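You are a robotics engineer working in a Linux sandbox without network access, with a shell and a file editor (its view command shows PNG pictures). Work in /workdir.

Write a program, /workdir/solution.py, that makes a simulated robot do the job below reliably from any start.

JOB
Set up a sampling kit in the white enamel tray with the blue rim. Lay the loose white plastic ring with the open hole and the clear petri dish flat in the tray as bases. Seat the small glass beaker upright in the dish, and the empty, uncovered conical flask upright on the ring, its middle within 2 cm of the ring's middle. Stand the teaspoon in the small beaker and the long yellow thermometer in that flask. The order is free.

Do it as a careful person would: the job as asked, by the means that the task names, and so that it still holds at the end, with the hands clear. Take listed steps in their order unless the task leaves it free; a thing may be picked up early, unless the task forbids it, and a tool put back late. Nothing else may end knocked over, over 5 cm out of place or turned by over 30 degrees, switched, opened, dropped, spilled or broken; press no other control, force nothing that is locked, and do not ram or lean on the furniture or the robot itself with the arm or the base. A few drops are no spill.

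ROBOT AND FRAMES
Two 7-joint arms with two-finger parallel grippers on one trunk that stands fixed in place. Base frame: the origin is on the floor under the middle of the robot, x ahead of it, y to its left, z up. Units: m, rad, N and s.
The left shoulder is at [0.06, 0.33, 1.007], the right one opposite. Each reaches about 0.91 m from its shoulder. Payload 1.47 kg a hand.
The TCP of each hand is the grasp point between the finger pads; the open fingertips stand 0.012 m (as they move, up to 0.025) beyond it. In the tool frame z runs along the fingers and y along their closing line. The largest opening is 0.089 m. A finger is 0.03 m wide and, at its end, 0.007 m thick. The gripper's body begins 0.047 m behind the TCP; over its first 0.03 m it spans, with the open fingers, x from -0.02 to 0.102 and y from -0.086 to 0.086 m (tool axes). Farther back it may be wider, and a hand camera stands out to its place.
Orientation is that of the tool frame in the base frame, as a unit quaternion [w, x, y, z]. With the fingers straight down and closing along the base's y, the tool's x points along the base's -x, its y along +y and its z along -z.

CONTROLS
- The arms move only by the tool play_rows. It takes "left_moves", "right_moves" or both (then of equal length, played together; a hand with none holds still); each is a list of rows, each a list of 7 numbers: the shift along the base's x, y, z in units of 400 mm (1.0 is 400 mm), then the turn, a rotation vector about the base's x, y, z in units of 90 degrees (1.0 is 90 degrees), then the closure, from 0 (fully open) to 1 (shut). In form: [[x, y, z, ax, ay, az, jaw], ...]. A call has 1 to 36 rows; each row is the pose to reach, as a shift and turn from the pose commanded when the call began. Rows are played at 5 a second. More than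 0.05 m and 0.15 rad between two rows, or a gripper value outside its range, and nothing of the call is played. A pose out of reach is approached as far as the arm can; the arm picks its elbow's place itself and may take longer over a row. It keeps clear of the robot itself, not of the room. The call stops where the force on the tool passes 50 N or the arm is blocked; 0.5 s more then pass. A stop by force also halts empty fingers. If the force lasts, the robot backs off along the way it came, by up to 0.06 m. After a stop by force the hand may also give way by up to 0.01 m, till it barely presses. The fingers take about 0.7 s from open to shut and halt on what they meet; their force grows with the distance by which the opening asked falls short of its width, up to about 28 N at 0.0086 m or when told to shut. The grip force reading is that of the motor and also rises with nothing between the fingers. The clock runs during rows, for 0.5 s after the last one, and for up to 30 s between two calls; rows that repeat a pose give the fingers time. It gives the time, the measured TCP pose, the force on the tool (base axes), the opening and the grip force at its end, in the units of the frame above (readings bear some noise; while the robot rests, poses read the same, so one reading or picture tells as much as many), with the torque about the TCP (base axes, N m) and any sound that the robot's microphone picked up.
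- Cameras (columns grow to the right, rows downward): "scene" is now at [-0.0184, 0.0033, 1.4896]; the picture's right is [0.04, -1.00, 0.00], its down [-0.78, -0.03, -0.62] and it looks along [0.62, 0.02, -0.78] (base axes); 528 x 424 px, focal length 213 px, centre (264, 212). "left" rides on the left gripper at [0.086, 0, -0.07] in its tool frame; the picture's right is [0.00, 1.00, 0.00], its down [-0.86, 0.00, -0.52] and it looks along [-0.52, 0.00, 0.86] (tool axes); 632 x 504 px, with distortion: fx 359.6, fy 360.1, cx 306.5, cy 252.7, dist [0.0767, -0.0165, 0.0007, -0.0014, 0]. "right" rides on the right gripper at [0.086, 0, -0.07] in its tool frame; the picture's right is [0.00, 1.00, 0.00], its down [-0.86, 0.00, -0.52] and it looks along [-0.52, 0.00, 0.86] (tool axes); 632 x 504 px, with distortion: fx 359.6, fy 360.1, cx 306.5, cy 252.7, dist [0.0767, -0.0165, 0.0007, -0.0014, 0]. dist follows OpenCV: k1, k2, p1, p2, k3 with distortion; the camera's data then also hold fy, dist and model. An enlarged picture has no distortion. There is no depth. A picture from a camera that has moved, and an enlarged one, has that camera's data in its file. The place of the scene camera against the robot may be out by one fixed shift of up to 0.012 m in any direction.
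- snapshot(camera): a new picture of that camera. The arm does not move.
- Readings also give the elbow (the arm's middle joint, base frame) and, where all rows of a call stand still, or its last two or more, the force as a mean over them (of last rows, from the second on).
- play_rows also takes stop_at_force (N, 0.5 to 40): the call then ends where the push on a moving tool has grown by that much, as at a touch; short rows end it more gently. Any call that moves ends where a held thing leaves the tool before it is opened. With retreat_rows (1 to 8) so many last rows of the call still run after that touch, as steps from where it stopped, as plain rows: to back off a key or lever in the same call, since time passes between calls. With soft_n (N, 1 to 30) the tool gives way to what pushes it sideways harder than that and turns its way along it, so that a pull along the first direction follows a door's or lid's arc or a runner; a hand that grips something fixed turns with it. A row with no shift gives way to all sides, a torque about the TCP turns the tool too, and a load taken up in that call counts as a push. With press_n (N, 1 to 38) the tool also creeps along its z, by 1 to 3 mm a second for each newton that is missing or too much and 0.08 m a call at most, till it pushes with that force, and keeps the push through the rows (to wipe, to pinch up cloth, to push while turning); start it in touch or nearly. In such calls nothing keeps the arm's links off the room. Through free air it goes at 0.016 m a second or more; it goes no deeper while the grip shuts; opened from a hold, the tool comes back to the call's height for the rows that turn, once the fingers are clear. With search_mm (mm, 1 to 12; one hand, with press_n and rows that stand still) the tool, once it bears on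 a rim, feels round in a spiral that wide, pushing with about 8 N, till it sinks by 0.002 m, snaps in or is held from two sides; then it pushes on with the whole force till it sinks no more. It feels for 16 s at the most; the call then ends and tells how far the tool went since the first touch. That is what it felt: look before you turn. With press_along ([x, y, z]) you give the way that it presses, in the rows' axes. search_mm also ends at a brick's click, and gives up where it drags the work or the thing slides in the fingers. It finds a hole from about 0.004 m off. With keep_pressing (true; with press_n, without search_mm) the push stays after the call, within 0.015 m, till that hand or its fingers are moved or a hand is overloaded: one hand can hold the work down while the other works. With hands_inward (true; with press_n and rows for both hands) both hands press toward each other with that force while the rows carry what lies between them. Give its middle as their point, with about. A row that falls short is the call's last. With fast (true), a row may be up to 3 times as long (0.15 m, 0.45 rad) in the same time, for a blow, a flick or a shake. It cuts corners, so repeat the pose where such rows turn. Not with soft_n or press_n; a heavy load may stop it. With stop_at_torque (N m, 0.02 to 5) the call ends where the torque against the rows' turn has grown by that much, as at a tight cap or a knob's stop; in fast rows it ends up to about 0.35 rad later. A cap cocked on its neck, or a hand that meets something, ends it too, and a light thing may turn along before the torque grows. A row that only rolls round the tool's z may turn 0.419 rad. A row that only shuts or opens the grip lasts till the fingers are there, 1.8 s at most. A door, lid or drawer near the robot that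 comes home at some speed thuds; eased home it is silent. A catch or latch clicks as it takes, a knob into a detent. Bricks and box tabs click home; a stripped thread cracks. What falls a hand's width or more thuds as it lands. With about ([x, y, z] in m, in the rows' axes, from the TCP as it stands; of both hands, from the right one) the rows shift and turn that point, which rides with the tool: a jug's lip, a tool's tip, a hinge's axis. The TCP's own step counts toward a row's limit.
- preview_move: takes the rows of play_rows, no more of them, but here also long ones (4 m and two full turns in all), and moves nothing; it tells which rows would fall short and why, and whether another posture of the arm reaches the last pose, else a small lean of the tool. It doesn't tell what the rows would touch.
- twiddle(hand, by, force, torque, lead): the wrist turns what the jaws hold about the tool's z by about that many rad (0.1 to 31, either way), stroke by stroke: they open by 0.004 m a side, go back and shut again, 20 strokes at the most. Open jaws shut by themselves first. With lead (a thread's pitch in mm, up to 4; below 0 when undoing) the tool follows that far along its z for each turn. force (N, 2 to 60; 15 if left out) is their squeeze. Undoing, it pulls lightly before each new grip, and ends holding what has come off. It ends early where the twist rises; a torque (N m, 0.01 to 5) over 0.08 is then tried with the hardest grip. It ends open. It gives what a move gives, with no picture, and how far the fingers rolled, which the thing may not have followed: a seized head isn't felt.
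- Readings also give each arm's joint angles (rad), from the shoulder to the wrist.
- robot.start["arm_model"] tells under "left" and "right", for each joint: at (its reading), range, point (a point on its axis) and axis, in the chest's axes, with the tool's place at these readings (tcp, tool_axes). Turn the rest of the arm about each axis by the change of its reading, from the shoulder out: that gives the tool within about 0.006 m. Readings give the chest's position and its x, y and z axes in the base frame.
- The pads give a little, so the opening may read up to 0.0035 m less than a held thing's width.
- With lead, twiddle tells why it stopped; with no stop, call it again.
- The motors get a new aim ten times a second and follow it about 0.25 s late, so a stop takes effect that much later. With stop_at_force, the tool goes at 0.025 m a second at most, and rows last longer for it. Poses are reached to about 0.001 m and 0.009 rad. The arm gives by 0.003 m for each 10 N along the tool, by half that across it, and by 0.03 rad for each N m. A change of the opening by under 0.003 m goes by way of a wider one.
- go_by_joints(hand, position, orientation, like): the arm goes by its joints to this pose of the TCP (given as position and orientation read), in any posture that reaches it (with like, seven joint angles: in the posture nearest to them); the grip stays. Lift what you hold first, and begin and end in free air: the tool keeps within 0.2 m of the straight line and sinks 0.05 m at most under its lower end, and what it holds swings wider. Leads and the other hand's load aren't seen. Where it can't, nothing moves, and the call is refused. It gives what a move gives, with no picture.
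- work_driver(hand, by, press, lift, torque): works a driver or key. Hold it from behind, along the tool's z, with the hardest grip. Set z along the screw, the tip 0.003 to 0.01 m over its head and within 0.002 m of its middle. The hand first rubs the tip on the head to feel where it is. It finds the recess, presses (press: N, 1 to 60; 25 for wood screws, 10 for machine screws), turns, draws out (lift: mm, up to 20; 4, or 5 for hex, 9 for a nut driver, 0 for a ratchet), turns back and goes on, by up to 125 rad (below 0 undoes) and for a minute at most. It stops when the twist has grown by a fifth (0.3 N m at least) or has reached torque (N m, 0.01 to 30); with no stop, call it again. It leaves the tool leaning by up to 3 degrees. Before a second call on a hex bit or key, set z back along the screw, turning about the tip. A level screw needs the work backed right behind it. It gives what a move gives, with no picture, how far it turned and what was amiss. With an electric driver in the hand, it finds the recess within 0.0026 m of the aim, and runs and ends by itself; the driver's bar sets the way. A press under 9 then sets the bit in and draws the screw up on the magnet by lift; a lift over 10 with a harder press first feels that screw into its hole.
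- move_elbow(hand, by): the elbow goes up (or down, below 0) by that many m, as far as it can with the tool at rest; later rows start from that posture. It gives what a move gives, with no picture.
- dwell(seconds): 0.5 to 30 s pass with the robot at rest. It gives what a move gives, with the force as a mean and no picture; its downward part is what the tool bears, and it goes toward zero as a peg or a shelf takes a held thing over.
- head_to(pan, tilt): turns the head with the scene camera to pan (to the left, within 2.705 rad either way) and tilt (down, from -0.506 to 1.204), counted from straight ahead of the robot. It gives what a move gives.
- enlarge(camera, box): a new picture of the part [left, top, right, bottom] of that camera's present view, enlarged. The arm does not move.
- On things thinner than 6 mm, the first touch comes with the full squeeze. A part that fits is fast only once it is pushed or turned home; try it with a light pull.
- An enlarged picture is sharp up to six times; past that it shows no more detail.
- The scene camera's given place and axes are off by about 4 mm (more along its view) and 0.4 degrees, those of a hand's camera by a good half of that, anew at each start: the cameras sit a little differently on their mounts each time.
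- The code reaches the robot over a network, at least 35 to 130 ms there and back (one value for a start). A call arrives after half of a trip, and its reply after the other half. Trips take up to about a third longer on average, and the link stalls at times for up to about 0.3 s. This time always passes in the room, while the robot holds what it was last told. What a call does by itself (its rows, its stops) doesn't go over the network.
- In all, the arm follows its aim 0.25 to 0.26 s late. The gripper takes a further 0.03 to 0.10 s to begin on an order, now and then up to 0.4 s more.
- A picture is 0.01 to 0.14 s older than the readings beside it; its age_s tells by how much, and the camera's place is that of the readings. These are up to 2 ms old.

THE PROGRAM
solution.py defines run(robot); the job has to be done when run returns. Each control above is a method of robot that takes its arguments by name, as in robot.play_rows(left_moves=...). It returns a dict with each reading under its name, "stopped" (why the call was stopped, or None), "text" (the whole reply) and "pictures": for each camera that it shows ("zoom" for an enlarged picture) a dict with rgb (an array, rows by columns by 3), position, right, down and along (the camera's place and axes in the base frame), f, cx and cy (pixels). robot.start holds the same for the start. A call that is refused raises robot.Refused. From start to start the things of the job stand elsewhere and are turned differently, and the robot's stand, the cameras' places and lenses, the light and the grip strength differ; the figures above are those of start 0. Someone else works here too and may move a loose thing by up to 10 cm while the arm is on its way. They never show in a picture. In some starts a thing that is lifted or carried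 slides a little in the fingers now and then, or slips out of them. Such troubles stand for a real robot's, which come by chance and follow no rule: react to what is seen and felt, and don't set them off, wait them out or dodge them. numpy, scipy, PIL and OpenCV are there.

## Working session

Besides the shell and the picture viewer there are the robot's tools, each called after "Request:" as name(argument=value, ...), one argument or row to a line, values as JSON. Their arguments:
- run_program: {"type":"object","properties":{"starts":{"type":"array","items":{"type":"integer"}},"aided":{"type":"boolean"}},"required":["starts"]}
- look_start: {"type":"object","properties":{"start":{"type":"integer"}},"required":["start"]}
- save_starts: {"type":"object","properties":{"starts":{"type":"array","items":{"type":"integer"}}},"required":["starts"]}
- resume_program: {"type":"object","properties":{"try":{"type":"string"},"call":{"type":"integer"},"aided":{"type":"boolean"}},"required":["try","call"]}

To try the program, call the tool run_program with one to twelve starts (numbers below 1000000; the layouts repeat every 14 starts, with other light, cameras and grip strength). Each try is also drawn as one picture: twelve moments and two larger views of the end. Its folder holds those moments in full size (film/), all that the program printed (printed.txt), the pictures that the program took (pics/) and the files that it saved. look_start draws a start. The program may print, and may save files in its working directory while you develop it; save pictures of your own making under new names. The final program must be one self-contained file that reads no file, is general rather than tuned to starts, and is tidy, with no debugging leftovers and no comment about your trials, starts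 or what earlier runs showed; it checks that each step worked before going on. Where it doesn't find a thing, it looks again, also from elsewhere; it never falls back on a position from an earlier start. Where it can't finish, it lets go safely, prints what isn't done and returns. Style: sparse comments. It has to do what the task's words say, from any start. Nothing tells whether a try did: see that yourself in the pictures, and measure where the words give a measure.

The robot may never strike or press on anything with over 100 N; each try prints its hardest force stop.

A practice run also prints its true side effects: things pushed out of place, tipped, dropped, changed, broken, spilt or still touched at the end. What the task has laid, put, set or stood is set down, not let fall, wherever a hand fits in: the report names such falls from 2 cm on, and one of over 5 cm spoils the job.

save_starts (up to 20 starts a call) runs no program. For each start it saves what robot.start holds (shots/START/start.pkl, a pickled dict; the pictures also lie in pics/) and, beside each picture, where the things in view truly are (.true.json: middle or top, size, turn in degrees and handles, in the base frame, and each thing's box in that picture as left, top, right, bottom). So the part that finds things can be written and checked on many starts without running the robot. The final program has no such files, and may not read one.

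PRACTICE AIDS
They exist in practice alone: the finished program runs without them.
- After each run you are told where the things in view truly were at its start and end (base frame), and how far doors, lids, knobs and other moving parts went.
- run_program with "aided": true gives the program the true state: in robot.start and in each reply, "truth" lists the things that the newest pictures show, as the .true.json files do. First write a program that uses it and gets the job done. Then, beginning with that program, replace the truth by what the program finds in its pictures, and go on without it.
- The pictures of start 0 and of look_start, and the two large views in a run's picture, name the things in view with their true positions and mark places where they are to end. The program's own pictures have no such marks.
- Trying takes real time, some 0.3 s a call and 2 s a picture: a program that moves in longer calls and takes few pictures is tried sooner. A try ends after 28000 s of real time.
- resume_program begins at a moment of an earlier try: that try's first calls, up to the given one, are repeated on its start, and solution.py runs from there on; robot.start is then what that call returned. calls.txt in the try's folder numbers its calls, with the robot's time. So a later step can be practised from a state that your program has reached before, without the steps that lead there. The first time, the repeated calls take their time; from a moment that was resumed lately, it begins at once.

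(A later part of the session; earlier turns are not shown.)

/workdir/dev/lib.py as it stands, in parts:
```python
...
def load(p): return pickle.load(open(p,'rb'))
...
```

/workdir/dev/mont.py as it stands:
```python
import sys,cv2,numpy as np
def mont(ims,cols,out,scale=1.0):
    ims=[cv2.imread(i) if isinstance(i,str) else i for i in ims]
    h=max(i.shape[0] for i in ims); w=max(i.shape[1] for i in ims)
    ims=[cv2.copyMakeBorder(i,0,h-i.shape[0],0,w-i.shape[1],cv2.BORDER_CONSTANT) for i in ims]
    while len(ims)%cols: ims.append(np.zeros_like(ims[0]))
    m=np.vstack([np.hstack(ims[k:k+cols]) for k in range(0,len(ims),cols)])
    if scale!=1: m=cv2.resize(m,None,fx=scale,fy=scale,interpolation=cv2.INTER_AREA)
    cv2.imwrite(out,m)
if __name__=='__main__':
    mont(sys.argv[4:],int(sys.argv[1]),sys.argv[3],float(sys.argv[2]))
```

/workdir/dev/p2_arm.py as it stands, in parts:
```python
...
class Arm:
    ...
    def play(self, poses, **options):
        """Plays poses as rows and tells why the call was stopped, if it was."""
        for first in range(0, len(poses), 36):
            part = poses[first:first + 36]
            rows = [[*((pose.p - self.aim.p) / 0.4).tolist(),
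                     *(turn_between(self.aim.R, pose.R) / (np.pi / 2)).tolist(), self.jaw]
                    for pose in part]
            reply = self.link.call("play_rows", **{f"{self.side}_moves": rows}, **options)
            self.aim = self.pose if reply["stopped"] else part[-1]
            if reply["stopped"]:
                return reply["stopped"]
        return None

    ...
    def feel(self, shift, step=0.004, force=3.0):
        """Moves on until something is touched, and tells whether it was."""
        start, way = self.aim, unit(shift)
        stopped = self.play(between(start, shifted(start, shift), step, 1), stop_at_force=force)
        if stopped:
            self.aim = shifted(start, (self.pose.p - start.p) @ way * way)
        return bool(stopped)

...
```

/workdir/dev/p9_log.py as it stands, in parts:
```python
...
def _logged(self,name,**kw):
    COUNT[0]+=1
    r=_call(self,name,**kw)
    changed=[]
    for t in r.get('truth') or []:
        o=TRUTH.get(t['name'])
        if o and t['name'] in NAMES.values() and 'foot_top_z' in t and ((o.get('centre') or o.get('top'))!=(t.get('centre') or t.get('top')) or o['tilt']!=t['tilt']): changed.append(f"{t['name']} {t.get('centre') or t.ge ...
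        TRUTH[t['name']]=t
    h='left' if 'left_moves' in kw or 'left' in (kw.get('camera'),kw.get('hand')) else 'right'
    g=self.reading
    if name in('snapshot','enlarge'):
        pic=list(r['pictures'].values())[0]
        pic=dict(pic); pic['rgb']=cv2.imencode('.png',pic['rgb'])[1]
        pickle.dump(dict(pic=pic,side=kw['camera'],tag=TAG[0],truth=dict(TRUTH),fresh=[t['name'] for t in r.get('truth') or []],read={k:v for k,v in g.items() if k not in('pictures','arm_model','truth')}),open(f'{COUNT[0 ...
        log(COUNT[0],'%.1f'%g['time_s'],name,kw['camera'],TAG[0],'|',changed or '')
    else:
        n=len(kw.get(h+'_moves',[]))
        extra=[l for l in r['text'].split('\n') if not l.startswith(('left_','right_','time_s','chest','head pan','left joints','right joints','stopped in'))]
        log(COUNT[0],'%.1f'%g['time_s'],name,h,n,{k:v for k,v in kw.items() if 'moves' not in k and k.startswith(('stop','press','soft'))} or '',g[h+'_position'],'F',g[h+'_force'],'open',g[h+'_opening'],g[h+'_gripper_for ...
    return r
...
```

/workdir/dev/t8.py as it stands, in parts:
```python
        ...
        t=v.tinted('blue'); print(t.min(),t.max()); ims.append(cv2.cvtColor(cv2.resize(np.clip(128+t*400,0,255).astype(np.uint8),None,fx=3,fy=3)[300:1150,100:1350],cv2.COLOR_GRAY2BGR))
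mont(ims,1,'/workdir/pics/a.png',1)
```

```bash
cd /workdir; cut -c1-300 runs/007_start0/log.txt | sed 's/play_rows//; s/stop_at_force/sf/; s/stopped in//' | sed -n '12,150p'
```

```text
12 30.7  right 14  [0.3711, -0.5011, 1.2173] F [0.0, 0.2, 0.1] open 0.0886 0.0 J [-0.3, -0.7, -0.2, 2.0, 0.1, 1.4, -0.4]   
13 38.2  left 20  [0.5631, -0.0472, 0.9655] F [-0.6, -0.7, -0.8] open 0.0257 0.0 J [0.3, 0.6, 0.5, 1.3, -0.3, 1.3, 0.5]   
14 38.2 snapshot left ready dish | 
again dish moved [0. 0. 0.]
15 39.8  left 1  [0.5639, -0.0487, 0.9355] F [-0.7, 0.5, 0.2] open 0.0257 0.1 J [0.3, 0.6, 0.5, 1.3, -0.3, 1.3, 0.5]   
16 41.5  left 2  [0.5638, -0.0478, 0.9351] F [0.5, -1.0, -0.2] open 0.0257 0.0 J [0.3, 0.6, 0.5, 1.3, -0.3, 1.3, 0.6]   
17 44.3  left 11 {'sf': 3.0} [0.5645, -0.0473, 0.8808] F [0.1, -0.4, -0.1] open 0.0257 0.2 J [0.3, 0.7, 0.5, 1.4, -0.4, 1.1, 0.6]   
18 44.3 snapshot left at dish | 
19 46.3  left 17 {'sf': 3.0} [0.5644, -0.0483, 0.879] F [0.3, -0.8, 0.7] open 0.0257 0.0 J [0.3, 0.7, 0.5, 1.4, -0.4, 1.1, 0.6] STOP  row 6 (left hand): touch  
20 47.0  left 1  [0.5644, -0.0472, 0.879] F [0.0, 0.2, -0.2] open 0.0257 0.0 J [0.3, 0.7, 0.5, 1.4, -0.4, 1.1, 0.6]   ['petri dish [0.575, -0.006, 0.857] yaw -166.0 tilt 0 z [0.85, 0.864]']
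21 48.2  left 2  [0.5644, -0.0481, 0.8792] F [-1.0, -0.5, -1.2] open 0.0068 27.8 J [0.3, 0.7, 0.5, 1.4, -0.4, 1.1, 0.6]   ['petri dish [0.574, -0.009, 0.857] yaw -166.0 tilt 0 z [0.85, 0.864]']
22 49.1  left 2  [0.5645, -0.048, 0.8792] F [-1.0, 0.7, 1.0] open 0.0068 27.8 J [0.3, 0.7, 0.5, 1.4, -0.4, 1.1, 0.6]   ['petri dish [0.575, -0.009, 0.857] yaw -166.0 tilt 0 z [0.85, 0.864]']
23 50.7  left 5  [0.5644, -0.0483, 0.9353] F [0.5, -0.1, 0.7] open 0.0068 28.0 J [0.3, 0.6, 0.5, 1.3, -0.3, 1.3, 0.6]   ['petri dish [0.575, -0.009, 0.913] yaw -166.0 tilt 0 z [0.906, 0.92]']
24 50.7 snapshot left lifted dish | 
25 54.9  left 17  [0.4607, 0.3101, 0.9392] F [-0.1, -0.7, -0.1] open 0.0068 28.0 J [-0.2, -0.2, 0.3, 2.3, 0.1, 1.0, -0.3]   ['petri dish [0.471, 0.349, 0.917] yaw -166.0 tilt 0 z [0.91, 0.924]']
26 54.9 snapshot left over dish | 
held dish expected centre [0.4713 0.3503 0.9172] {'name': 'petri dish', 'centre': [0.471, 0.349, 0.917], 'size': [0.088, 0.088, 0.014], 'yaw': -166.0, 'tilt': 0, 'foot_top_z': [0.91, 0.924]}
27 55.8  left 1  [0.4608, 0.3098, 0.9391] F [0.3, -0.3, -0.2] open 0.0068 27.6 J [-0.2, -0.2, 0.3, 2.3, 0.1, 1.0, -0.3]   
28 56.8  left 2  [0.4599, 0.3096, 0.937] F [-1.0, -0.4, 0.3] open 0.0068 27.8 J [-0.2, -0.2, 0.3, 2.3, 0.1, 1.0, -0.3]   ['petri dish [0.47, 0.349, 0.915] yaw -166.0 tilt 0 z [0.908, 0.922]']
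29 57.8  left 2  [0.4614, 0.3097, 0.938] F [0.5, 0.1, -0.9] open 0.0068 28.3 J [-0.2, -0.2, 0.3, 2.3, 0.1, 1.0, -0.3]   ['petri dish [0.471, 0.349, 0.916] yaw -166.0 tilt 0 z [0.909, 0.923]']
30 60.7  left 12 {'sf': 2.0} [0.4595, 0.309, 0.8907] F [0.6, -1.3, -0.8] open 0.0068 27.6 J [-0.2, -0.1, 0.3, 2.4, 0.1, 0.9, -0.2]   ['petri dish [0.47, 0.349, 0.868] yaw -166.0 tilt 0 z [0.861, 0.876]']
31 63.4  left 23 {'sf': 2.0} [0.4597, 0.3101, 0.883] F [0.0, -1.2, 0.3] open 0.0068 27.8 J [-0.2, -0.1, 0.3, 2.4, 0.0, 0.8, -0.2] STOP  row 10 (left hand): touch  ['petri dish [0.47, 0.349, 0.861] yaw -166.0 tilt 0 z [0.854, 0.868]']
32 63.4 snapshot left down dish True 0.0000 | 
33 64.7  left 2  [0.4597, 0.3101, 0.883] F [-0.2, -0.2, 0.2] open 0.0261 0.1 J [-0.2, -0.1, 0.3, 2.4, 0.0, 0.8, -0.2]   ['petri dish [0.472, 0.356, 0.861] yaw -166.0 tilt 0 z [0.854, 0.868]']
34 67.4  left 11  [0.4595, 0.3107, 0.9743] F [0.0, 0.3, 0.5] open 0.0261 0.1 J [-0.2, -0.2, 0.3, 2.3, 0.1, 1.1, -0.3]   
35 67.4 snapshot left after dish | 
again dish moved [0.0017 0.0057 0.    ]
36 70.2  left 10  [0.3701, 0.4992, 1.2183] F [-0.6, 0.2, 0.2] open 0.0261 0.1 J [-0.4, -0.6, -0.1, 2.0, 0.1, 1.4, -0.5]   
37 75.9  left 22  [0.4318, -0.1819, 1.0121] F [0.0, 0.8, 0.8] open 0.0888 0.1 J [0.2, 0.5, 0.9, 1.5, -0.4, 1.0, 0.1]   
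38 75.9 snapshot left ready beaker | 
again beaker moved [0. 0. 0.]
39 76.8  left 1  [0.436, -0.1889, 0.9848] F [-1.0, -1.4, 0.5] open 0.0888 0.1 J [0.3, 0.5, 0.9, 1.6, -0.4, 1.0, 0.2]   
40 77.8  left 2  [0.4371, -0.1867, 0.9824] F [0.1, 0.0, 0.1] open 0.0888 0.1 J [0.3, 0.5, 0.9, 1.6, -0.4, 1.0, 0.2]   
41 78.8  left 2  [0.4364, -0.1869, 0.9847] F [-0.3, 0.2, 0.6] open 0.0888 0.0 J [0.3, 0.5, 0.9, 1.6, -0.4, 1.0, 0.1]   
42 81.9  left 13 {'sf': 3.0} [0.4435, -0.2011, 0.9262] F [-0.1, -0.6, 0.2] open 0.0888 0.0 J [0.3, 0.6, 0.8, 1.6, -0.5, 0.9, 0.2]   
43 81.9 snapshot left at beaker | 
44 83.7  left 2  [0.4436, -0.2011, 0.9267] F [0.8, -0.1, 2.1] open 0.0759 28.1 J [0.3, 0.6, 0.8, 1.6, -0.5, 0.9, 0.2]   
45 84.7  left 2  [0.4436, -0.2011, 0.9267] F [-0.9, 0.0, 2.7] open 0.0759 27.9 J [0.3, 0.6, 0.8, 1.6, -0.5, 0.9, 0.2]   
46 86.2  left 5  [0.444, -0.202, 0.981] F [-0.3, -0.3, -0.9] open 0.0759 27.3 J [0.3, 0.6, 0.8, 1.5, -0.5, 1.0, 0.2]   ['small beaker [0.444, -0.202, 0.952] yaw 83.0 tilt 0 z [0.904, 1.0]']
47 86.2 snapshot left lifted beaker | ['small beaker [0.445, -0.202, 0.952] yaw 83.0 tilt 0 z [0.904, 1.0]']
48 92.4  left 26  [0.4729, 0.3557, 0.9868] F [-0.5, 0.4, -1.2] open 0.0759 27.8 J [-0.6, -0.3, 0.4, 2.3, 0.4, 1.0, -1.2]   ['small beaker [0.473, 0.356, 0.958] yaw 98.0 tilt 0 z [0.91, 1.006]']
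49 92.4 snapshot left over beaker | 
held beaker expected centre [0.4734 0.356  0.9586] {'name': 'small beaker', 'centre': [0.473, 0.356, 0.958], 'size': [0.077, 0.075, 0.096], 'yaw': 98.0, 'tilt': 0, 'foot_top_z': [0.91, 1.006]}
again dish moved [0. 0. 0.]
50 93.3  left 1  [0.4728, 0.3553, 0.9868] F [0.6, -0.3, -1.0] open 0.0759 27.8 J [-0.6, -0.3, 0.4, 2.3, 0.4, 1.0, -1.2]   ['small beaker [0.473, 0.355, 0.958] yaw 98.0 tilt 0 z [0.91, 1.006]']
51 94.2  left 2  [0.4714, 0.3561, 0.9866] F [0.2, 0.6, -0.4] open 0.0759 27.9 J [-0.6, -0.3, 0.4, 2.3, 0.4, 1.0, -1.2]   ['small beaker [0.472, 0.356, 0.958] yaw 98.0 tilt 0 z [0.91, 1.006]']
52 97.2  left 12 {'sf': 2.0} [0.4706, 0.3558, 0.9403] F [0.0, -0.2, -0.8] open 0.0759 27.4 J [-0.5, -0.3, 0.4, 2.4, 0.4, 0.9, -1.2]   ['small beaker [0.471, 0.355, 0.912] yaw 98.0 tilt 0 z [0.863, 0.96]']
53 99.1  left 23 {'sf': 2.0} [0.4708, 0.3558, 0.9347] F [0.2, -0.5, -0.2] open 0.0759 27.6 J [-0.5, -0.3, 0.4, 2.4, 0.4, 0.8, -1.2] STOP  row 7 (left hand): touch  ['small beaker [0.471, 0.356, 0.906] yaw 98.0 tilt 0 z [0.858, 0.954]']
54 99.1 snapshot left down beaker True 0.0030 | 
55 100.4  left 2  [0.4708, 0.3558, 0.9347] F [-0.1, 0.2, -0.2] open 0.0887 0.0 J [-0.5, -0.3, 0.4, 2.4, 0.4, 0.8, -1.2]   
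56 103.1  left 11  [0.455, 0.3721, 1.0213] F [0.8, 0.0, 0.6] open 0.0887 0.0 J [-0.6, -0.4, 0.3, 2.3, 0.4, 1.1, -1.2]   
57 103.1 snapshot left after beaker | 
again beaker moved [-0.0004  0.0002 -0.0005]
58 105.7  left 9  [0.3703, 0.5013, 1.2168] F [-0.1, -0.8, -1.0] open 0.0887 0.0 J [-0.9, -0.6, 0.1, 2.0, 0.3, 1.4, -0.7]   
59 107.1 go_by_joints left 0  [0.3699, 0.5005, 1.2165] F [0.1, 0.1, 0.7] open 0.0887 0.1 J [-0.3, -0.7, -0.2, 2.0, 0.0, 1.4, -0.4]   
60 112.9  right 21  [0.5025, 0.1399, 0.9687] F [0.2, 0.1, -0.2] open 0.0296 0.1 J [0.4, 0.8, 0.7, 1.1, -0.5, 1.4, 1.0]   
61 112.9 snapshot right ready spoon | 
again spoon moved [0. 0. 0.]
62 113.9  right 1  [0.5032, 0.1388, 0.9389] F [1.1, -0.2, -0.4] open 0.0296 0.0 J [0.4, 0.8, 0.8, 1.2, -0.5, 1.4, 1.1]   
63 114.8  right 2  [0.5018, 0.1409, 0.9392] F [0.5, 0.3, -0.4] open 0.0296 0.1 J [0.4, 0.8, 0.8, 1.2, -0.5, 1.4, 1.1]   
64 115.8  right 2  [0.5019, 0.1399, 0.9376] F [0.2, -0.7, 0.1] open 0.0296 0.0 J [0.4, 0.8, 0.8, 1.2, -0.5, 1.4, 1.1]   
65 118.6  right 11 {'sf': 3.0} [0.5025, 0.1388, 0.8865] F [0.3, 0.2, -0.8] open 0.0296 0.1 J [0.3, 0.8, 0.7, 1.3, -0.5, 1.2, 1.1]   ['teaspoon [0.5, 0.128, 0.861] yaw -177.0 tilt 0 z [0.854, 0.868]']
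66 118.6 snapshot right at spoon | 
67 121.7  right 17 {'sf': 3.0} [0.5029, 0.1402, 0.8788] F [-0.2, -0.2, 0.9] open 0.0296 0.1 J [0.3, 0.8, 0.7, 1.3, -0.5, 1.2, 1.1] STOP  row 12 (right hand): touch  ['teaspoon [0.5, 0.128, 0.861] yaw -177.0 tilt 1 z [0.854, 0.868]']
68 122.4  right 1  [0.5026, 0.1403, 0.88] F [0.0, 0.1, -0.5] open 0.0296 0.0 J [0.3, 0.8, 0.7, 1.3, -0.5, 1.2, 1.1]   
69 123.8  right 2  [0.5028, 0.1394, 0.8802] F [0.2, 0.2, 1.3] open 0.0033 24.3 J [0.3, 0.8, 0.7, 1.3, -0.5, 1.2, 1.1]   ['teaspoon [0.5, 0.137, 0.865] yaw -171.0 tilt 91 z [0.846, 0.885]']
70 124.8  right 2  [0.5028, 0.1394, 0.8802] F [-0.5, 0.3, -0.9] open 0.0033 24.6 J [0.3, 0.8, 0.7, 1.3, -0.5, 1.2, 1.1]   
71 126.3  right 5  [0.5022, 0.1396, 0.9352] F [0.0, 0.0, -0.2] open 0.0033 24.9 J [0.4, 0.8, 0.7, 1.2, -0.5, 1.4, 1.1]   ['teaspoon [0.5, 0.137, 0.92] yaw -171.0 tilt 91 z [0.901, 0.94]']
72 126.3 snapshot right lifted spoon | 
73 131.9  right 23  [0.4892, 0.3724, 1.1052] F [0.3, 0.9, -0.7] open 0.0033 24.4 J [0.8, 0.7, 0.4, 1.2, -2.0, 0.3, 1.8]   ['teaspoon [0.501, 0.381, 1.1] yaw -105.0 tilt 99 z [1.028, 1.171]']
74 131.9 snapshot right over spoon | ['teaspoon [0.501, 0.38, 1.1] yaw -105.0 tilt 99 z [1.028, 1.171]']
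75 134.9  left 11  [0.3063, 0.4904, 1.1523] F [0.7, 0.9, 0.5] open 0.0887 0.1 J [0.0, -1.4, -0.9, 2.6, 0.3, 1.1, -1.3]   ['teaspoon [0.502, 0.38, 1.1] yaw -105.0 tilt 99 z [1.028, 1.171]']
76 134.9 snapshot left watch spoon | 
held spoon expected centre [0.4949 0.377  1.0479] {'name': 'teaspoon', 'centre': [0.502, 0.38, 1.1], 'size': [0.14, 0.029, 0.014], 'yaw': -105.0, 'tilt': 99, 'foot_top_z': [1.028, 1.171], 'handles': [[0.503, 0.386, 1.118]]}
again beaker moved [0. 0. 0.]
77 135.8  right 1  [0.4894, 0.3721, 1.1052] F [-0.2, 0.9, -0.5] open 0.0033 24.6 J [0.8, 0.7, 0.4, 1.2, -2.0, 0.3, 1.8]   
78 136.8  right 2  [0.4882, 0.3735, 1.1039] F [-0.3, -1.2, 0.2] open 0.0033 24.5 J [0.8, 0.7, 0.4, 1.2, -2.0, 0.3, 1.8]   ['teaspoon [0.5, 0.381, 1.098] yaw -105.0 tilt 99 z [1.027, 1.17]']
79 143.1  right 29 {'sf': 2.0} [0.4721, 0.3573, 0.9922] F [0.7, -0.1, -0.7] open 0.0033 25.0 J [0.8, 0.7, 0.4, 1.4, -2.4, 0.5, 2.3]   ['teaspoon [0.484, 0.365, 0.987] yaw -105.0 tilt 99 z [0.916, 1.058]']
80 148.1  right 22 {'sf': 2.0} [0.4687, 0.3536, 0.9721] F [0.3, -1.0, -0.8] open 0.0033 25.0 J [0.8, 0.7, 0.4, 1.4, -2.5, 0.5, 2.3]   ['teaspoon [0.481, 0.362, 0.966] yaw -105.0 tilt 99 z [0.895, 1.038]']
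81 148.1 snapshot right down spoon False -0.0140 | 
82 149.4  right 2  [0.4687, 0.3536, 0.972] F [-0.5, 0.3, -0.4] open 0.0296 0.1 J [0.8, 0.7, 0.4, 1.4, -2.5, 0.5, 2.3]   ['teaspoon [0.487, 0.37, 0.929] yaw -108.0 tilt 96 z [0.859, 0.999]']
83 152.1  right 11  [0.4061, 0.2913, 0.991] F [1.1, -0.6, 0.2] open 0.0296 0.1 J [0.7, 0.4, 0.4, 1.8, -2.5, 0.6, 2.5]   
84 152.1 snapshot right after spoon | 
again spoon moved [0.0231 0.0217 0.0127]
85 155.0  left 11  [0.3699, 0.5004, 1.2166] F [-0.1, 0.1, -0.9] open 0.0887 0.1 J [-0.3, -0.7, -0.2, 2.0, 0.0, 1.4, -0.4]   
86 160.8  right 25  [0.3714, -0.5012, 1.2167] F [0.5, -0.1, 0.8] open 0.0296 0.0 J [0.8, -1.0, -0.6, 2.0, -0.6, 1.6, 0.2]   
87 162.8 go_by_joints right 0  [0.3697, -0.5002, 1.2168] F [0.3, -0.1, -0.6] open 0.0296 0.1 J [-0.3, -0.7, -0.2, 2.0, 0.0, 1.4, -0.4]   
88 168.0  left 19  [0.4067, -0.0467, 0.9579] F [-0.1, -0.5, -0.4] open 0.064 0.1 J [0.2, 0.2, 0.7, 1.9, -0.1, 1.1, 0.1]   
89 168.0 snapshot left ready ring | 
again ring moved [0. 0. 0.]
90 168.9  left 1  [0.4062, -0.0479, 0.9297] F [0.0, 0.0, -0.5] open 0.064 0.0 J [0.2, 0.2, 0.7, 1.9, -0.2, 1.0, 0.2]   
91 169.9  left 2  [0.4088, -0.0459, 0.9299] F [-0.5, 0.0, 0.0] open 0.064 0.0 J [0.2, 0.2, 0.7, 1.9, -0.2, 1.0, 0.2]   
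92 170.8  left 2  [0.4074, -0.0485, 0.9311] F [-0.4, -0.2, 0.0] open 0.064 0.1 J [0.2, 0.2, 0.7, 1.9, -0.2, 1.0, 0.2]   
93 173.6  left 11 {'sf': 3.0} [0.4078, -0.048, 0.8771] F [-0.5, 0.3, -0.1] open 0.064 0.1 J [0.2, 0.3, 0.7, 2.0, -0.3, 0.9, 0.2]   
94 173.6 snapshot left at ring | 
95 176.6  left 17 {'sf': 3.0} [0.408, -0.0479, 0.8702] F [-0.3, 0.9, 1.9] open 0.064 0.1 J [0.2, 0.3, 0.7, 2.0, -0.3, 0.9, 0.2] STOP  row 12 (left hand): touch  
96 177.3  left 1  [0.4074, -0.0482, 0.8745] F [0.1, -0.3, 0.0] open 0.064 0.1 J [0.2, 0.3, 0.7, 2.0, -0.3, 0.9, 0.2]   
97 178.7  left 2  [0.4074, -0.0483, 0.8745] F [-1.0, 0.1, -0.1] open 0.0465 28.1 J [0.2, 0.3, 0.7, 2.0, -0.3, 0.9, 0.2]   ['bath ring [0.44, -0.016, 0.857] yaw 180.0 tilt 0 z [0.85, 0.863]']
98 179.6  left 2  [0.4074, -0.0483, 0.8745] F [0.9, 0.0, -0.2] open 0.0465 27.7 J [0.2, 0.3, 0.7, 2.0, -0.3, 0.9, 0.2]   
99 181.2  left 5  [0.407, -0.048, 0.9307] F [0.2, 0.2, 0.4] open 0.0465 27.2 J [0.2, 0.2, 0.7, 1.9, -0.2, 1.0, 0.2]   ['bath ring [0.439, -0.016, 0.913] yaw 180.0 tilt 0 z [0.906, 0.92]']
100 181.2 snapshot left lifted ring | 
101 183.8  left 9  [0.4383, 0.1461, 0.9336] F [0.3, 0.1, -0.7] open 0.0465 27.8 J [-0.1, -0.1, 0.5, 2.3, 0.1, 1.0, -0.4]   ['bath ring [0.471, 0.179, 0.916] yaw -180.0 tilt 0 z [0.909, 0.923]']
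102 183.8 snapshot left over ring | 
held ring expected centre [0.4707 0.1795 0.9156] {'name': 'bath ring', 'centre': [0.471, 0.179, 0.916], 'size': [0.138, 0.138, 0.013], 'yaw': 180.0, 'tilt': 0, 'foot_top_z': [0.909, 0.923]}
103 184.7  left 1  [0.4384, 0.1465, 0.9335] F [-0.4, 0.8, -0.4] open 0.0465 28.1 J [-0.1, -0.1, 0.5, 2.3, 0.1, 1.0, -0.4]   
104 187.6  left 12 {'sf': 2.0} [0.4391, 0.1469, 0.8869] F [-0.4, -0.1, 0.1] open 0.0465 27.7 J [-0.1, -0.1, 0.5, 2.3, 0.0, 0.8, -0.4]   ['bath ring [0.471, 0.179, 0.869] yaw 180.0 tilt 0 z [0.862, 0.876]']
105 190.3  left 23 {'sf': 2.0} [0.4388, 0.1467, 0.8787] F [0.1, 0.4, 0.7] open 0.0465 27.9 J [-0.1, -0.0, 0.5, 2.4, 0.0, 0.8, -0.3] STOP  row 11 (left hand): touch  ['bath ring [0.471, 0.179, 0.861] yaw -180.0 tilt 0 z [0.854, 0.868]']
106 190.3 snapshot left down ring True 0.0002 | 
107 191.6  left 2  [0.4388, 0.1467, 0.8787] F [-0.3, 0.1, -0.3] open 0.0642 0.1 J [-0.1, -0.0, 0.5, 2.4, 0.0, 0.8, -0.3]   ['bath ring [0.471, 0.179, 0.86] yaw 180.0 tilt 0 z [0.854, 0.867]']
108 194.3  left 11  [0.4382, 0.1471, 0.9687] F [-0.5, 0.9, 0.6] open 0.0642 0.0 J [-0.1, -0.2, 0.5, 2.2, 0.1, 1.1, -0.4]   
109 194.3 snapshot left after ring | 
again ring moved [-0.0002 -0.0011 -0.0003]
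110 197.9  left 14  [0.3696, 0.5002, 1.218] F [-0.3, -0.3, 0.6] open 0.0642 0.0 J [-0.4, -0.6, -0.1, 2.0, 0.1, 1.4, -0.4]   
111 201.9  right 14  [0.6094, -0.1877, 1.0109] F [-0.6, 0.6, 0.3] open 0.0698 0.1 J [1.0, 0.1, -0.8, 2.5, -0.1, -0.6, 0.1]   
112 201.9 snapshot right ready flask | 
again flask moved [0. 0. 0.]
113 203.0  right 1  [0.6361, -0.1817, 0.997] F [-0.3, 0.5, 0.6] open 0.0698 0.1 J [0.9, 0.2, -0.7, 2.4, -0.2, -0.6, 0.3]   
114 203.9  right 2  [0.6363, -0.1818, 0.998] F [0.5, -0.9, -0.9] open 0.0698 0.0 J [0.9, 0.2, -0.7, 2.4, -0.3, -0.6, 0.3]   
115 204.9  right 2  [0.6348, -0.1817, 0.9973] F [0.4, -0.3, -0.8] open 0.0698 0.0 J [0.9, 0.2, -0.7, 2.4, -0.2, -0.6, 0.3]   
116 208.0  right 13 {'sf': 3.0} [0.6883, -0.1684, 0.9721] F [-0.7, -0.1, 0.1] open 0.0698 0.0 J [0.7, 0.4, -0.6, 2.2, -0.3, -0.6, 0.4]   
117 208.0 snapshot right at flask | 
118 209.6  right 2  [0.6881, -0.1685, 0.972] F [0.0, 0.8, -0.2] open 0.0363 27.5 J [0.7, 0.4, -0.6, 2.2, -0.3, -0.6, 0.4]   
119 210.5  right 2  [0.6881, -0.1685, 0.972] F [0.2, 1.3, 0.2] open 0.0363 27.1 J [0.7, 0.4, -0.6, 2.2, -0.3, -0.6, 0.4]   
120 212.1  right 5  [0.6877, -0.1683, 1.0281] F [0.6, -1.3, -1.2] open 0.0363 27.1 J [0.7, 0.3, -0.6, 2.2, -0.4, -0.5, 0.4]   ['conical flask [0.688, -0.168, 0.979] yaw -115.0 tilt 0 z [0.906, 1.051]']
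121 212.1 snapshot right lifted flask | ['conical flask [0.688, -0.169, 0.979] yaw -115.0 tilt 0 z [0.906, 1.051]']
122 216.8  right 19  [0.4717, 0.1777, 1.0445] F [1.1, -0.6, -1.3] open 0.0363 27.4 J [2.2, 1.1, -1.5, 2.0, 0.8, 0.2, 0.4]   ['conical flask [0.472, 0.178, 0.995] yaw -115.0 tilt 0 z [0.922, 1.067]']
123 216.8 snapshot right over flask | 
held flask expected centre [0.4714 0.178  0.9949] {'name': 'conical flask', 'centre': [0.472, 0.178, 0.995], 'size': [0.084, 0.084, 0.145], 'yaw': -115.0, 'tilt': 0, 'foot_top_z': [0.923, 1.068]}
again ring moved [0. 0. 0.]
124 217.7  right 1  [0.4717, 0.1781, 1.0438] F [0.1, 0.2, -1.4] open 0.0363 27.3 J [2.2, 1.1, -1.5, 2.0, 0.8, 0.2, 0.4]   ['conical flask [0.472, 0.178, 0.994] yaw -115.0 tilt 0 z [0.922, 1.067]']
125 220.6  right 12 {'sf': 2.0} [0.4725, 0.1791, 0.9982] F [-1.2, -0.7, -1.4] open 0.0363 27.4 J [2.2, 1.1, -1.4, 2.0, 0.9, 0.1, 0.4]   ['conical flask [0.472, 0.179, 0.949] yaw -115.0 tilt 0 z [0.876, 1.021]']
126 223.6  right 23 {'sf': 2.0} [0.4711, 0.1792, 0.989] F [0.2, -0.1, -0.1] open 0.0363 27.9 J [2.2, 1.1, -1.4, 2.0, 0.9, 0.1, 0.4] STOP  row 12 (right hand): touch  ['conical flask [0.471, 0.179, 0.939] yaw -115.0 tilt 0 z [0.867, 1.012]']
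127 223.6 snapshot right down flask True -0.0001 | 
128 225.1  right 2  [0.4711, 0.1792, 0.989] F [-0.2, -0.9, -0.4] open 0.0705 0.0 J [2.2, 1.1, -1.4, 2.0, 0.9, 0.1, 0.4]   
129 228.7  right 11  [0.3921, 0.1576, 1.0257] F [0.1, -0.4, 0.3] open 0.0705 0.0 J [2.6, 0.9, -1.6, 2.3, -0.1, 0.1, 1.2]   
130 228.7 snapshot right after flask | 
again flask moved [ 0.0002 -0.0004  0.0001]
Traceback (most recent call last):
  File "solution.py", line 1122, in run
```

View /workdir/runs/007_start0/film.png

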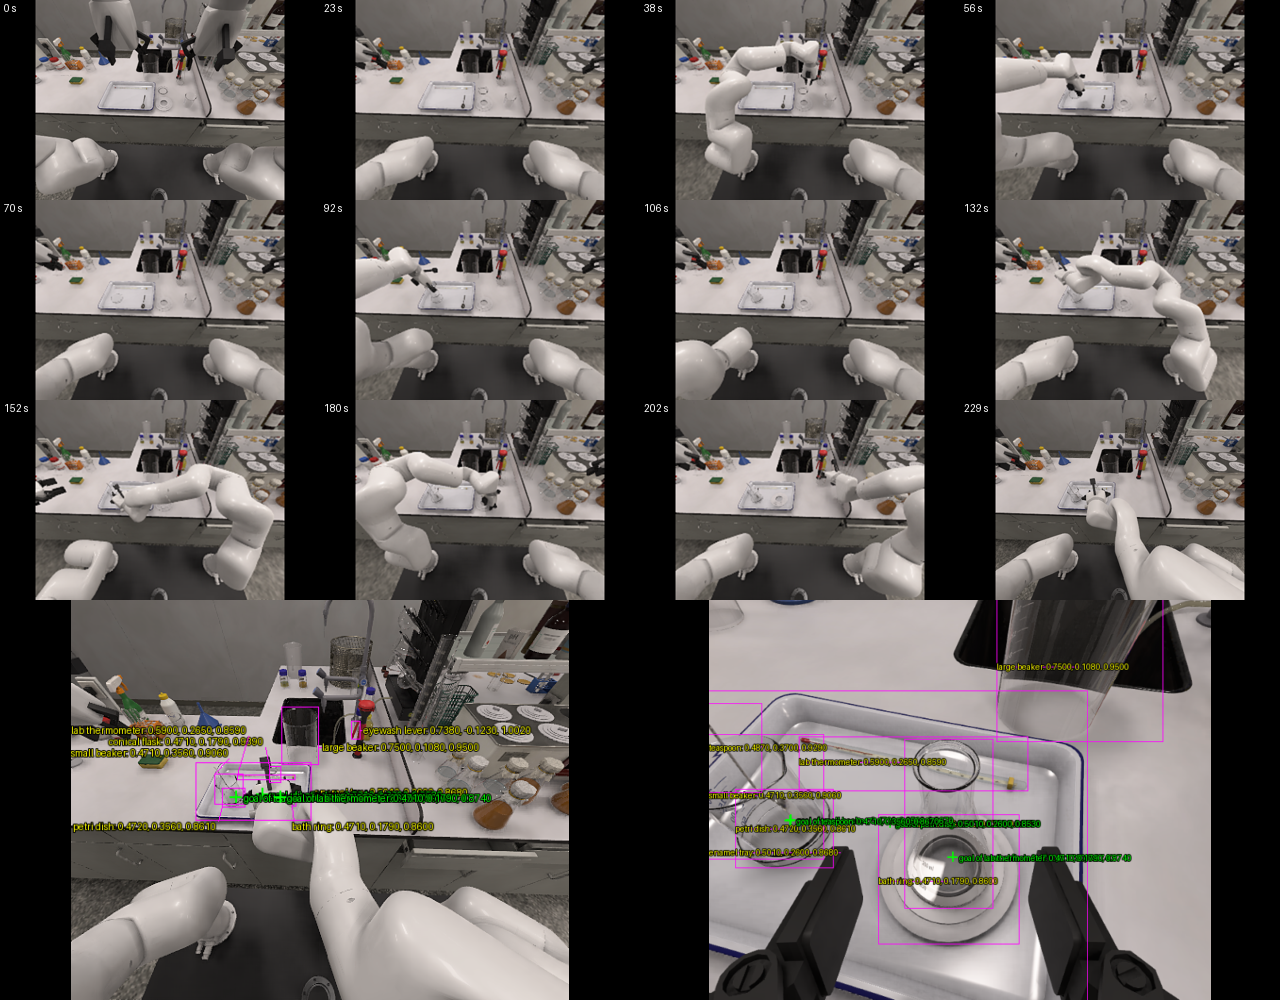

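```bash
cd /workdir; cut -c1-260 runs/007_start1/log.txt | sed 's/play_rows//; s/stop_at_force/sf/; s/stopped in//' | grep -n "" | sed -n '13,22p;36,46p;64,80p'; cd dev; cat > vp.py <<'E'
import sys,glob,pickle,cv2,numpy as np
from mont import mont
# vp.py run scale cols tagword...
run=glob.glob('/workdir/runs/'+sys.argv[1])[0]; ims=[]
for f in sorted(glob.glob(run+'/[0-9]*.pkl')):
    d=pickle.load(open(f,'rb'))
    if any(w in d['tag'] or w==f[-7:-4] for w in sys.argv[4:]):
        im=cv2.imdecode(d['pic']['rgb'],1)[:,:,::-1].copy()
        cv2.putText(im,f[-7:-4]+' '+d['side'][0]+' '+d['tag'],(5,20),0,0.6,(0,0,255),2); ims.append(im)
mont(ims,int(sys.argv[3]),'/workdir/pics/a.png',float(sys.argv[2]))
E
python vp.py 007_start0 0.62 4 dish beaker
```

```text
13:13 39.2  left 22  [0.5675, -0.1423, 0.9659] F [0.5, -0.2, -0.4] open 0.0258 0.0 J [0.4, 0.9, 0.7, 0.9, -0.7, 1.4, 1.0]   
14:14 39.2 snapshot left ready dish | 
15:again dish moved [0. 0. 0.]
16:15 40.2  left 1  [0.5722, -0.1431, 0.9377] F [-0.2, -0.6, -0.4] open 0.0258 0.0 J [0.4, 0.9, 0.7, 1.0, -0.7, 1.4, 1.0]   
17:16 41.9  left 2  [0.5737, -0.1412, 0.935] F [-0.5, 0.1, 0.4] open 0.0258 0.1 J [0.4, 0.9, 0.7, 1.0, -0.7, 1.4, 1.0]   
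18:17 43.0  left 2  [0.5724, -0.1414, 0.9351] F [-0.8, 0.1, 0.4] open 0.0258 0.1 J [0.4, 0.9, 0.7, 1.0, -0.7, 1.3, 1.0]   
19:18 45.8  left 11 {'sf': 3.0} [0.5822, -0.1388, 0.8835] F [0.2, -0.5, 0.4] open 0.0258 0.1 J [0.4, 0.9, 0.7, 1.1, -0.7, 1.2, 1.0]   
20:19 45.8 snapshot left at dish | 
21:20 48.1  left 17 {'sf': 3.0} [0.5836, -0.1407, 0.8811] F [-0.3, -0.3, 0.5] open 0.0258 0.0 J [0.4, 1.0, 0.7, 1.0, -0.7, 1.2, 1.0] STOP  row 8 (left hand): touch  
22:21 48.9  left 1  [0.583, -0.1393, 0.8817] F [-0.5, -0.2, -0.7] open 0.0258 0.0 J [0.4, 0.9, 0.7, 1.0, -0.7, 1.2, 1.0]   
36:34 69.1  left 2  [0.5188, 0.4494, 0.8858] F [0.3, -1.0, 0.1] open 0.0261 0.1 J [-0.8, 0.0, 0.5, 2.3, 0.0, 0.7, -0.3]   ['petri dish [0.522, 0.409, 0.861] yaw 80.0 tilt 0 z [0.854, 0.868]']
37:35 71.8  left 11  [0.507, 0.4512, 0.9736] F [0.2, 0.3, 0.3] open 0.0261 0.1 J [-0.8, -0.1, 0.5, 2.2, 0.1, 0.9, -0.4]   
38:36 71.8 snapshot left after dish | 
39:again dish moved [ 0.0023  0.0045 -0.0005]
40:37 74.4  left 9  [0.3701, 0.4999, 1.216] F [-0.5, 0.2, -0.3] open 0.0261 0.1 J [-0.8, -0.6, 0.1, 2.0, 0.3, 1.4, -0.6]   
41:38 75.8 go_by_joints left 0  [0.3696, 0.5, 1.2168] F [0.1, -0.1, -0.4] open 0.0261 0.1 J [-0.3, -0.7, -0.2, 2.0, 0.0, 1.4, -0.4]   
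42:39 81.5  left 23  [0.4085, -0.2102, 1.0143] F [-0.4, 0.4, -0.2] open 0.089 0.2 J [0.4, 0.5, 0.7, 1.5, -0.3, 1.0, -0.2]   
43:40 81.5 snapshot left ready beaker | 
44:again beaker moved [0. 0. 0.]
45:41 82.5  left 1  [0.4107, -0.2176, 0.9861] F [0.1, 1.2, -1.3] open 0.089 0.1 J [0.4, 0.5, 0.7, 1.5, -0.3, 1.0, -0.2]   
46:42 83.5  left 2  [0.4098, -0.2184, 0.984] F [0.2, -0.4, 0.1] open 0.089 0.0 J [0.5, 0.5, 0.7, 1.5, -0.3, 1.0, -0.2]   
64:58 108.8 snapshot left after beaker | 
65:again beaker moved [0.0015 0.0023 0.0009]
66:59 111.1  left 8  [0.3707, 0.4993, 1.2173] F [0.0, -0.1, -0.8] open 0.0884 0.0 J [-0.5, -0.6, -0.1, 2.0, 0.2, 1.4, -0.5]   
67:60 116.7  left 13  [0.5531, 0.1945, 0.97] F [0.3, -0.4, -0.6] open 0.0302 0.1 J [-0.3, 0.2, 0.6, 1.9, -0.1, 1.1, 0.3]   
68:61 116.7 snapshot left ready spoon | 
69:again spoon moved [0. 0. 0.]
70:62 117.5  left 1  [0.5533, 0.1939, 0.9398] F [0.0, 0.1, 0.6] open 0.0302 0.0 J [-0.3, 0.2, 0.6, 1.9, -0.1, 1.1, 0.4]   
71:63 118.5  left 2  [0.5507, 0.1953, 0.9385] F [0.8, 0.2, -0.2] open 0.0302 0.0 J [-0.3, 0.2, 0.6, 1.9, -0.1, 1.1, 0.4]   
72:64 119.5  left 2  [0.5528, 0.1952, 0.9383] F [0.1, 0.2, 0.2] open 0.0302 0.0 J [-0.3, 0.2, 0.6, 1.9, -0.1, 1.1, 0.4]   
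73:65 122.2  left 11 {'sf': 3.0} [0.5523, 0.1958, 0.8861] F [-0.1, 0.3, -0.2] open 0.0302 0.0 J [-0.3, 0.3, 0.6, 2.0, -0.2, 0.9, 0.4]   ['teaspoon [0.534, 0.269, 0.861] yaw 148.0 tilt 18 z [0.85, 0.873]']
74:66 122.2 snapshot left at spoon | 
75:67 125.1  left 17 {'sf': 3.0} [0.5518, 0.1953, 0.8785] F [-0.1, -0.1, 0.1] open 0.0302 0.1 J [-0.3, 0.3, 0.6, 2.0, -0.2, 0.9, 0.4] STOP  row 11 (left hand): touch  
76:68 125.8  left 1  [0.5529, 0.1952, 0.8797] F [-0.2, 0.1, 0.3] open 0.0302 0.1 J [-0.3, 0.3, 0.6, 2.0, -0.2, 0.9, 0.4]   
77:69 127.0  left 2  [0.5529, 0.1952, 0.8797] F [0.4, -0.4, 0.0] open 0.0 20.8 J [-0.3, 0.3, 0.6, 2.0, -0.2, 0.9, 0.4]   
78:70 128.0  left 2  [0.5529, 0.1952, 0.8797] F [-1.1, -0.1, 0.6] open 0.0 20.6 J [-0.3, 0.3, 0.6, 2.0, -0.2, 0.9, 0.4]   
79:Traceback (most recent call last):
80:  File "solution.py", line 1122, in run
```

View /workdir/pics/a.png

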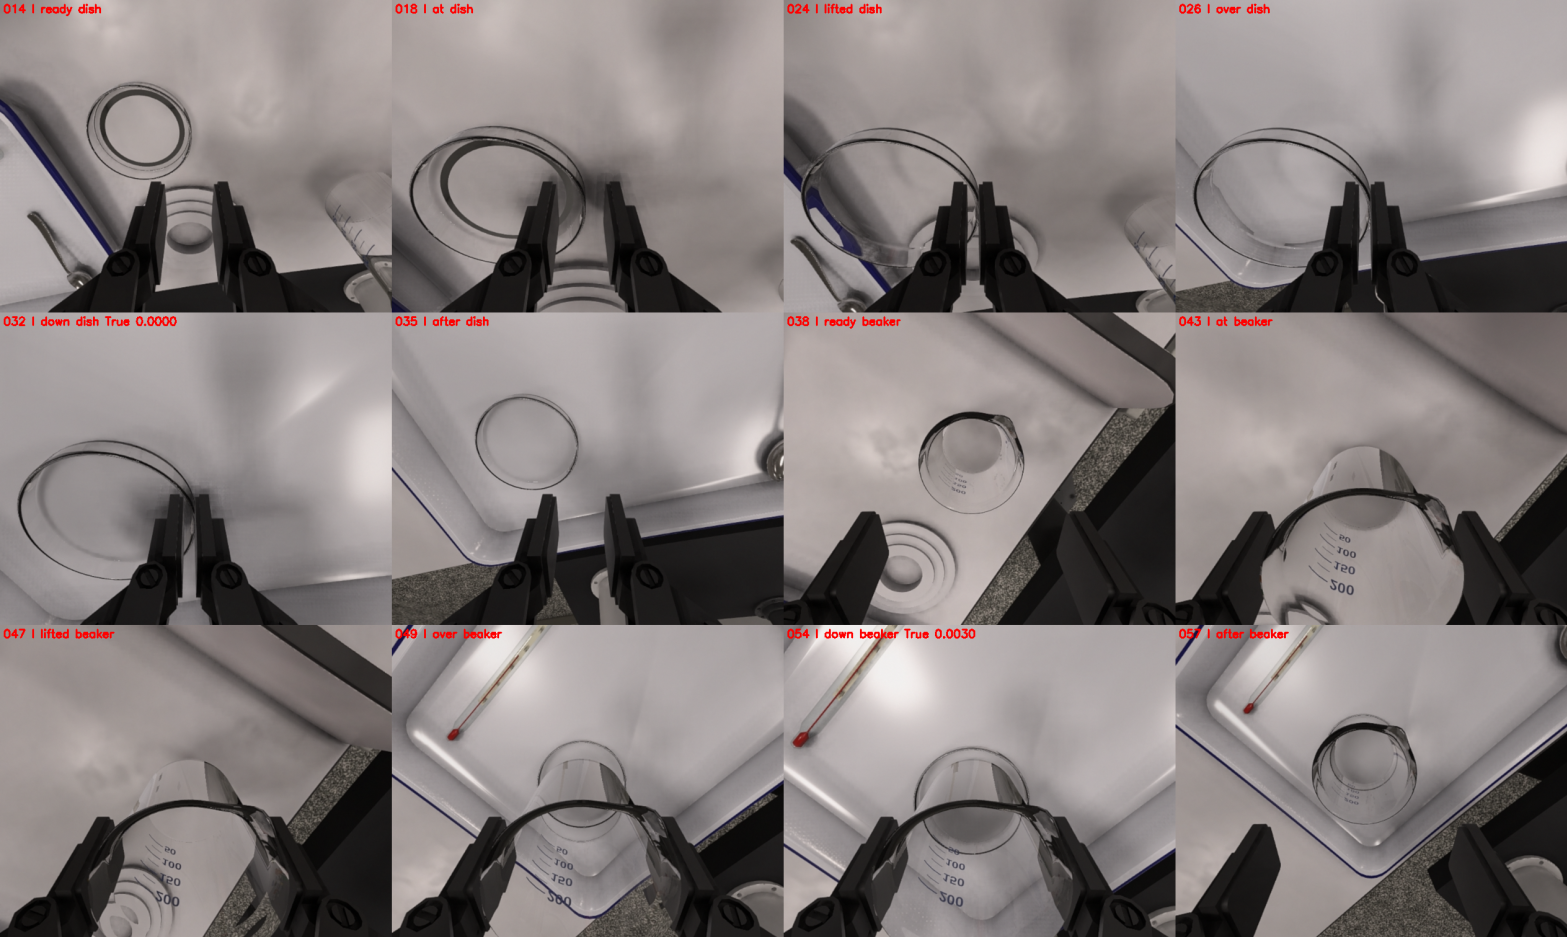

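```bash
cd /workdir/dev; python vp.py 007_start0 0.62 4 spoon ring flask
```

```text
(no output)
```

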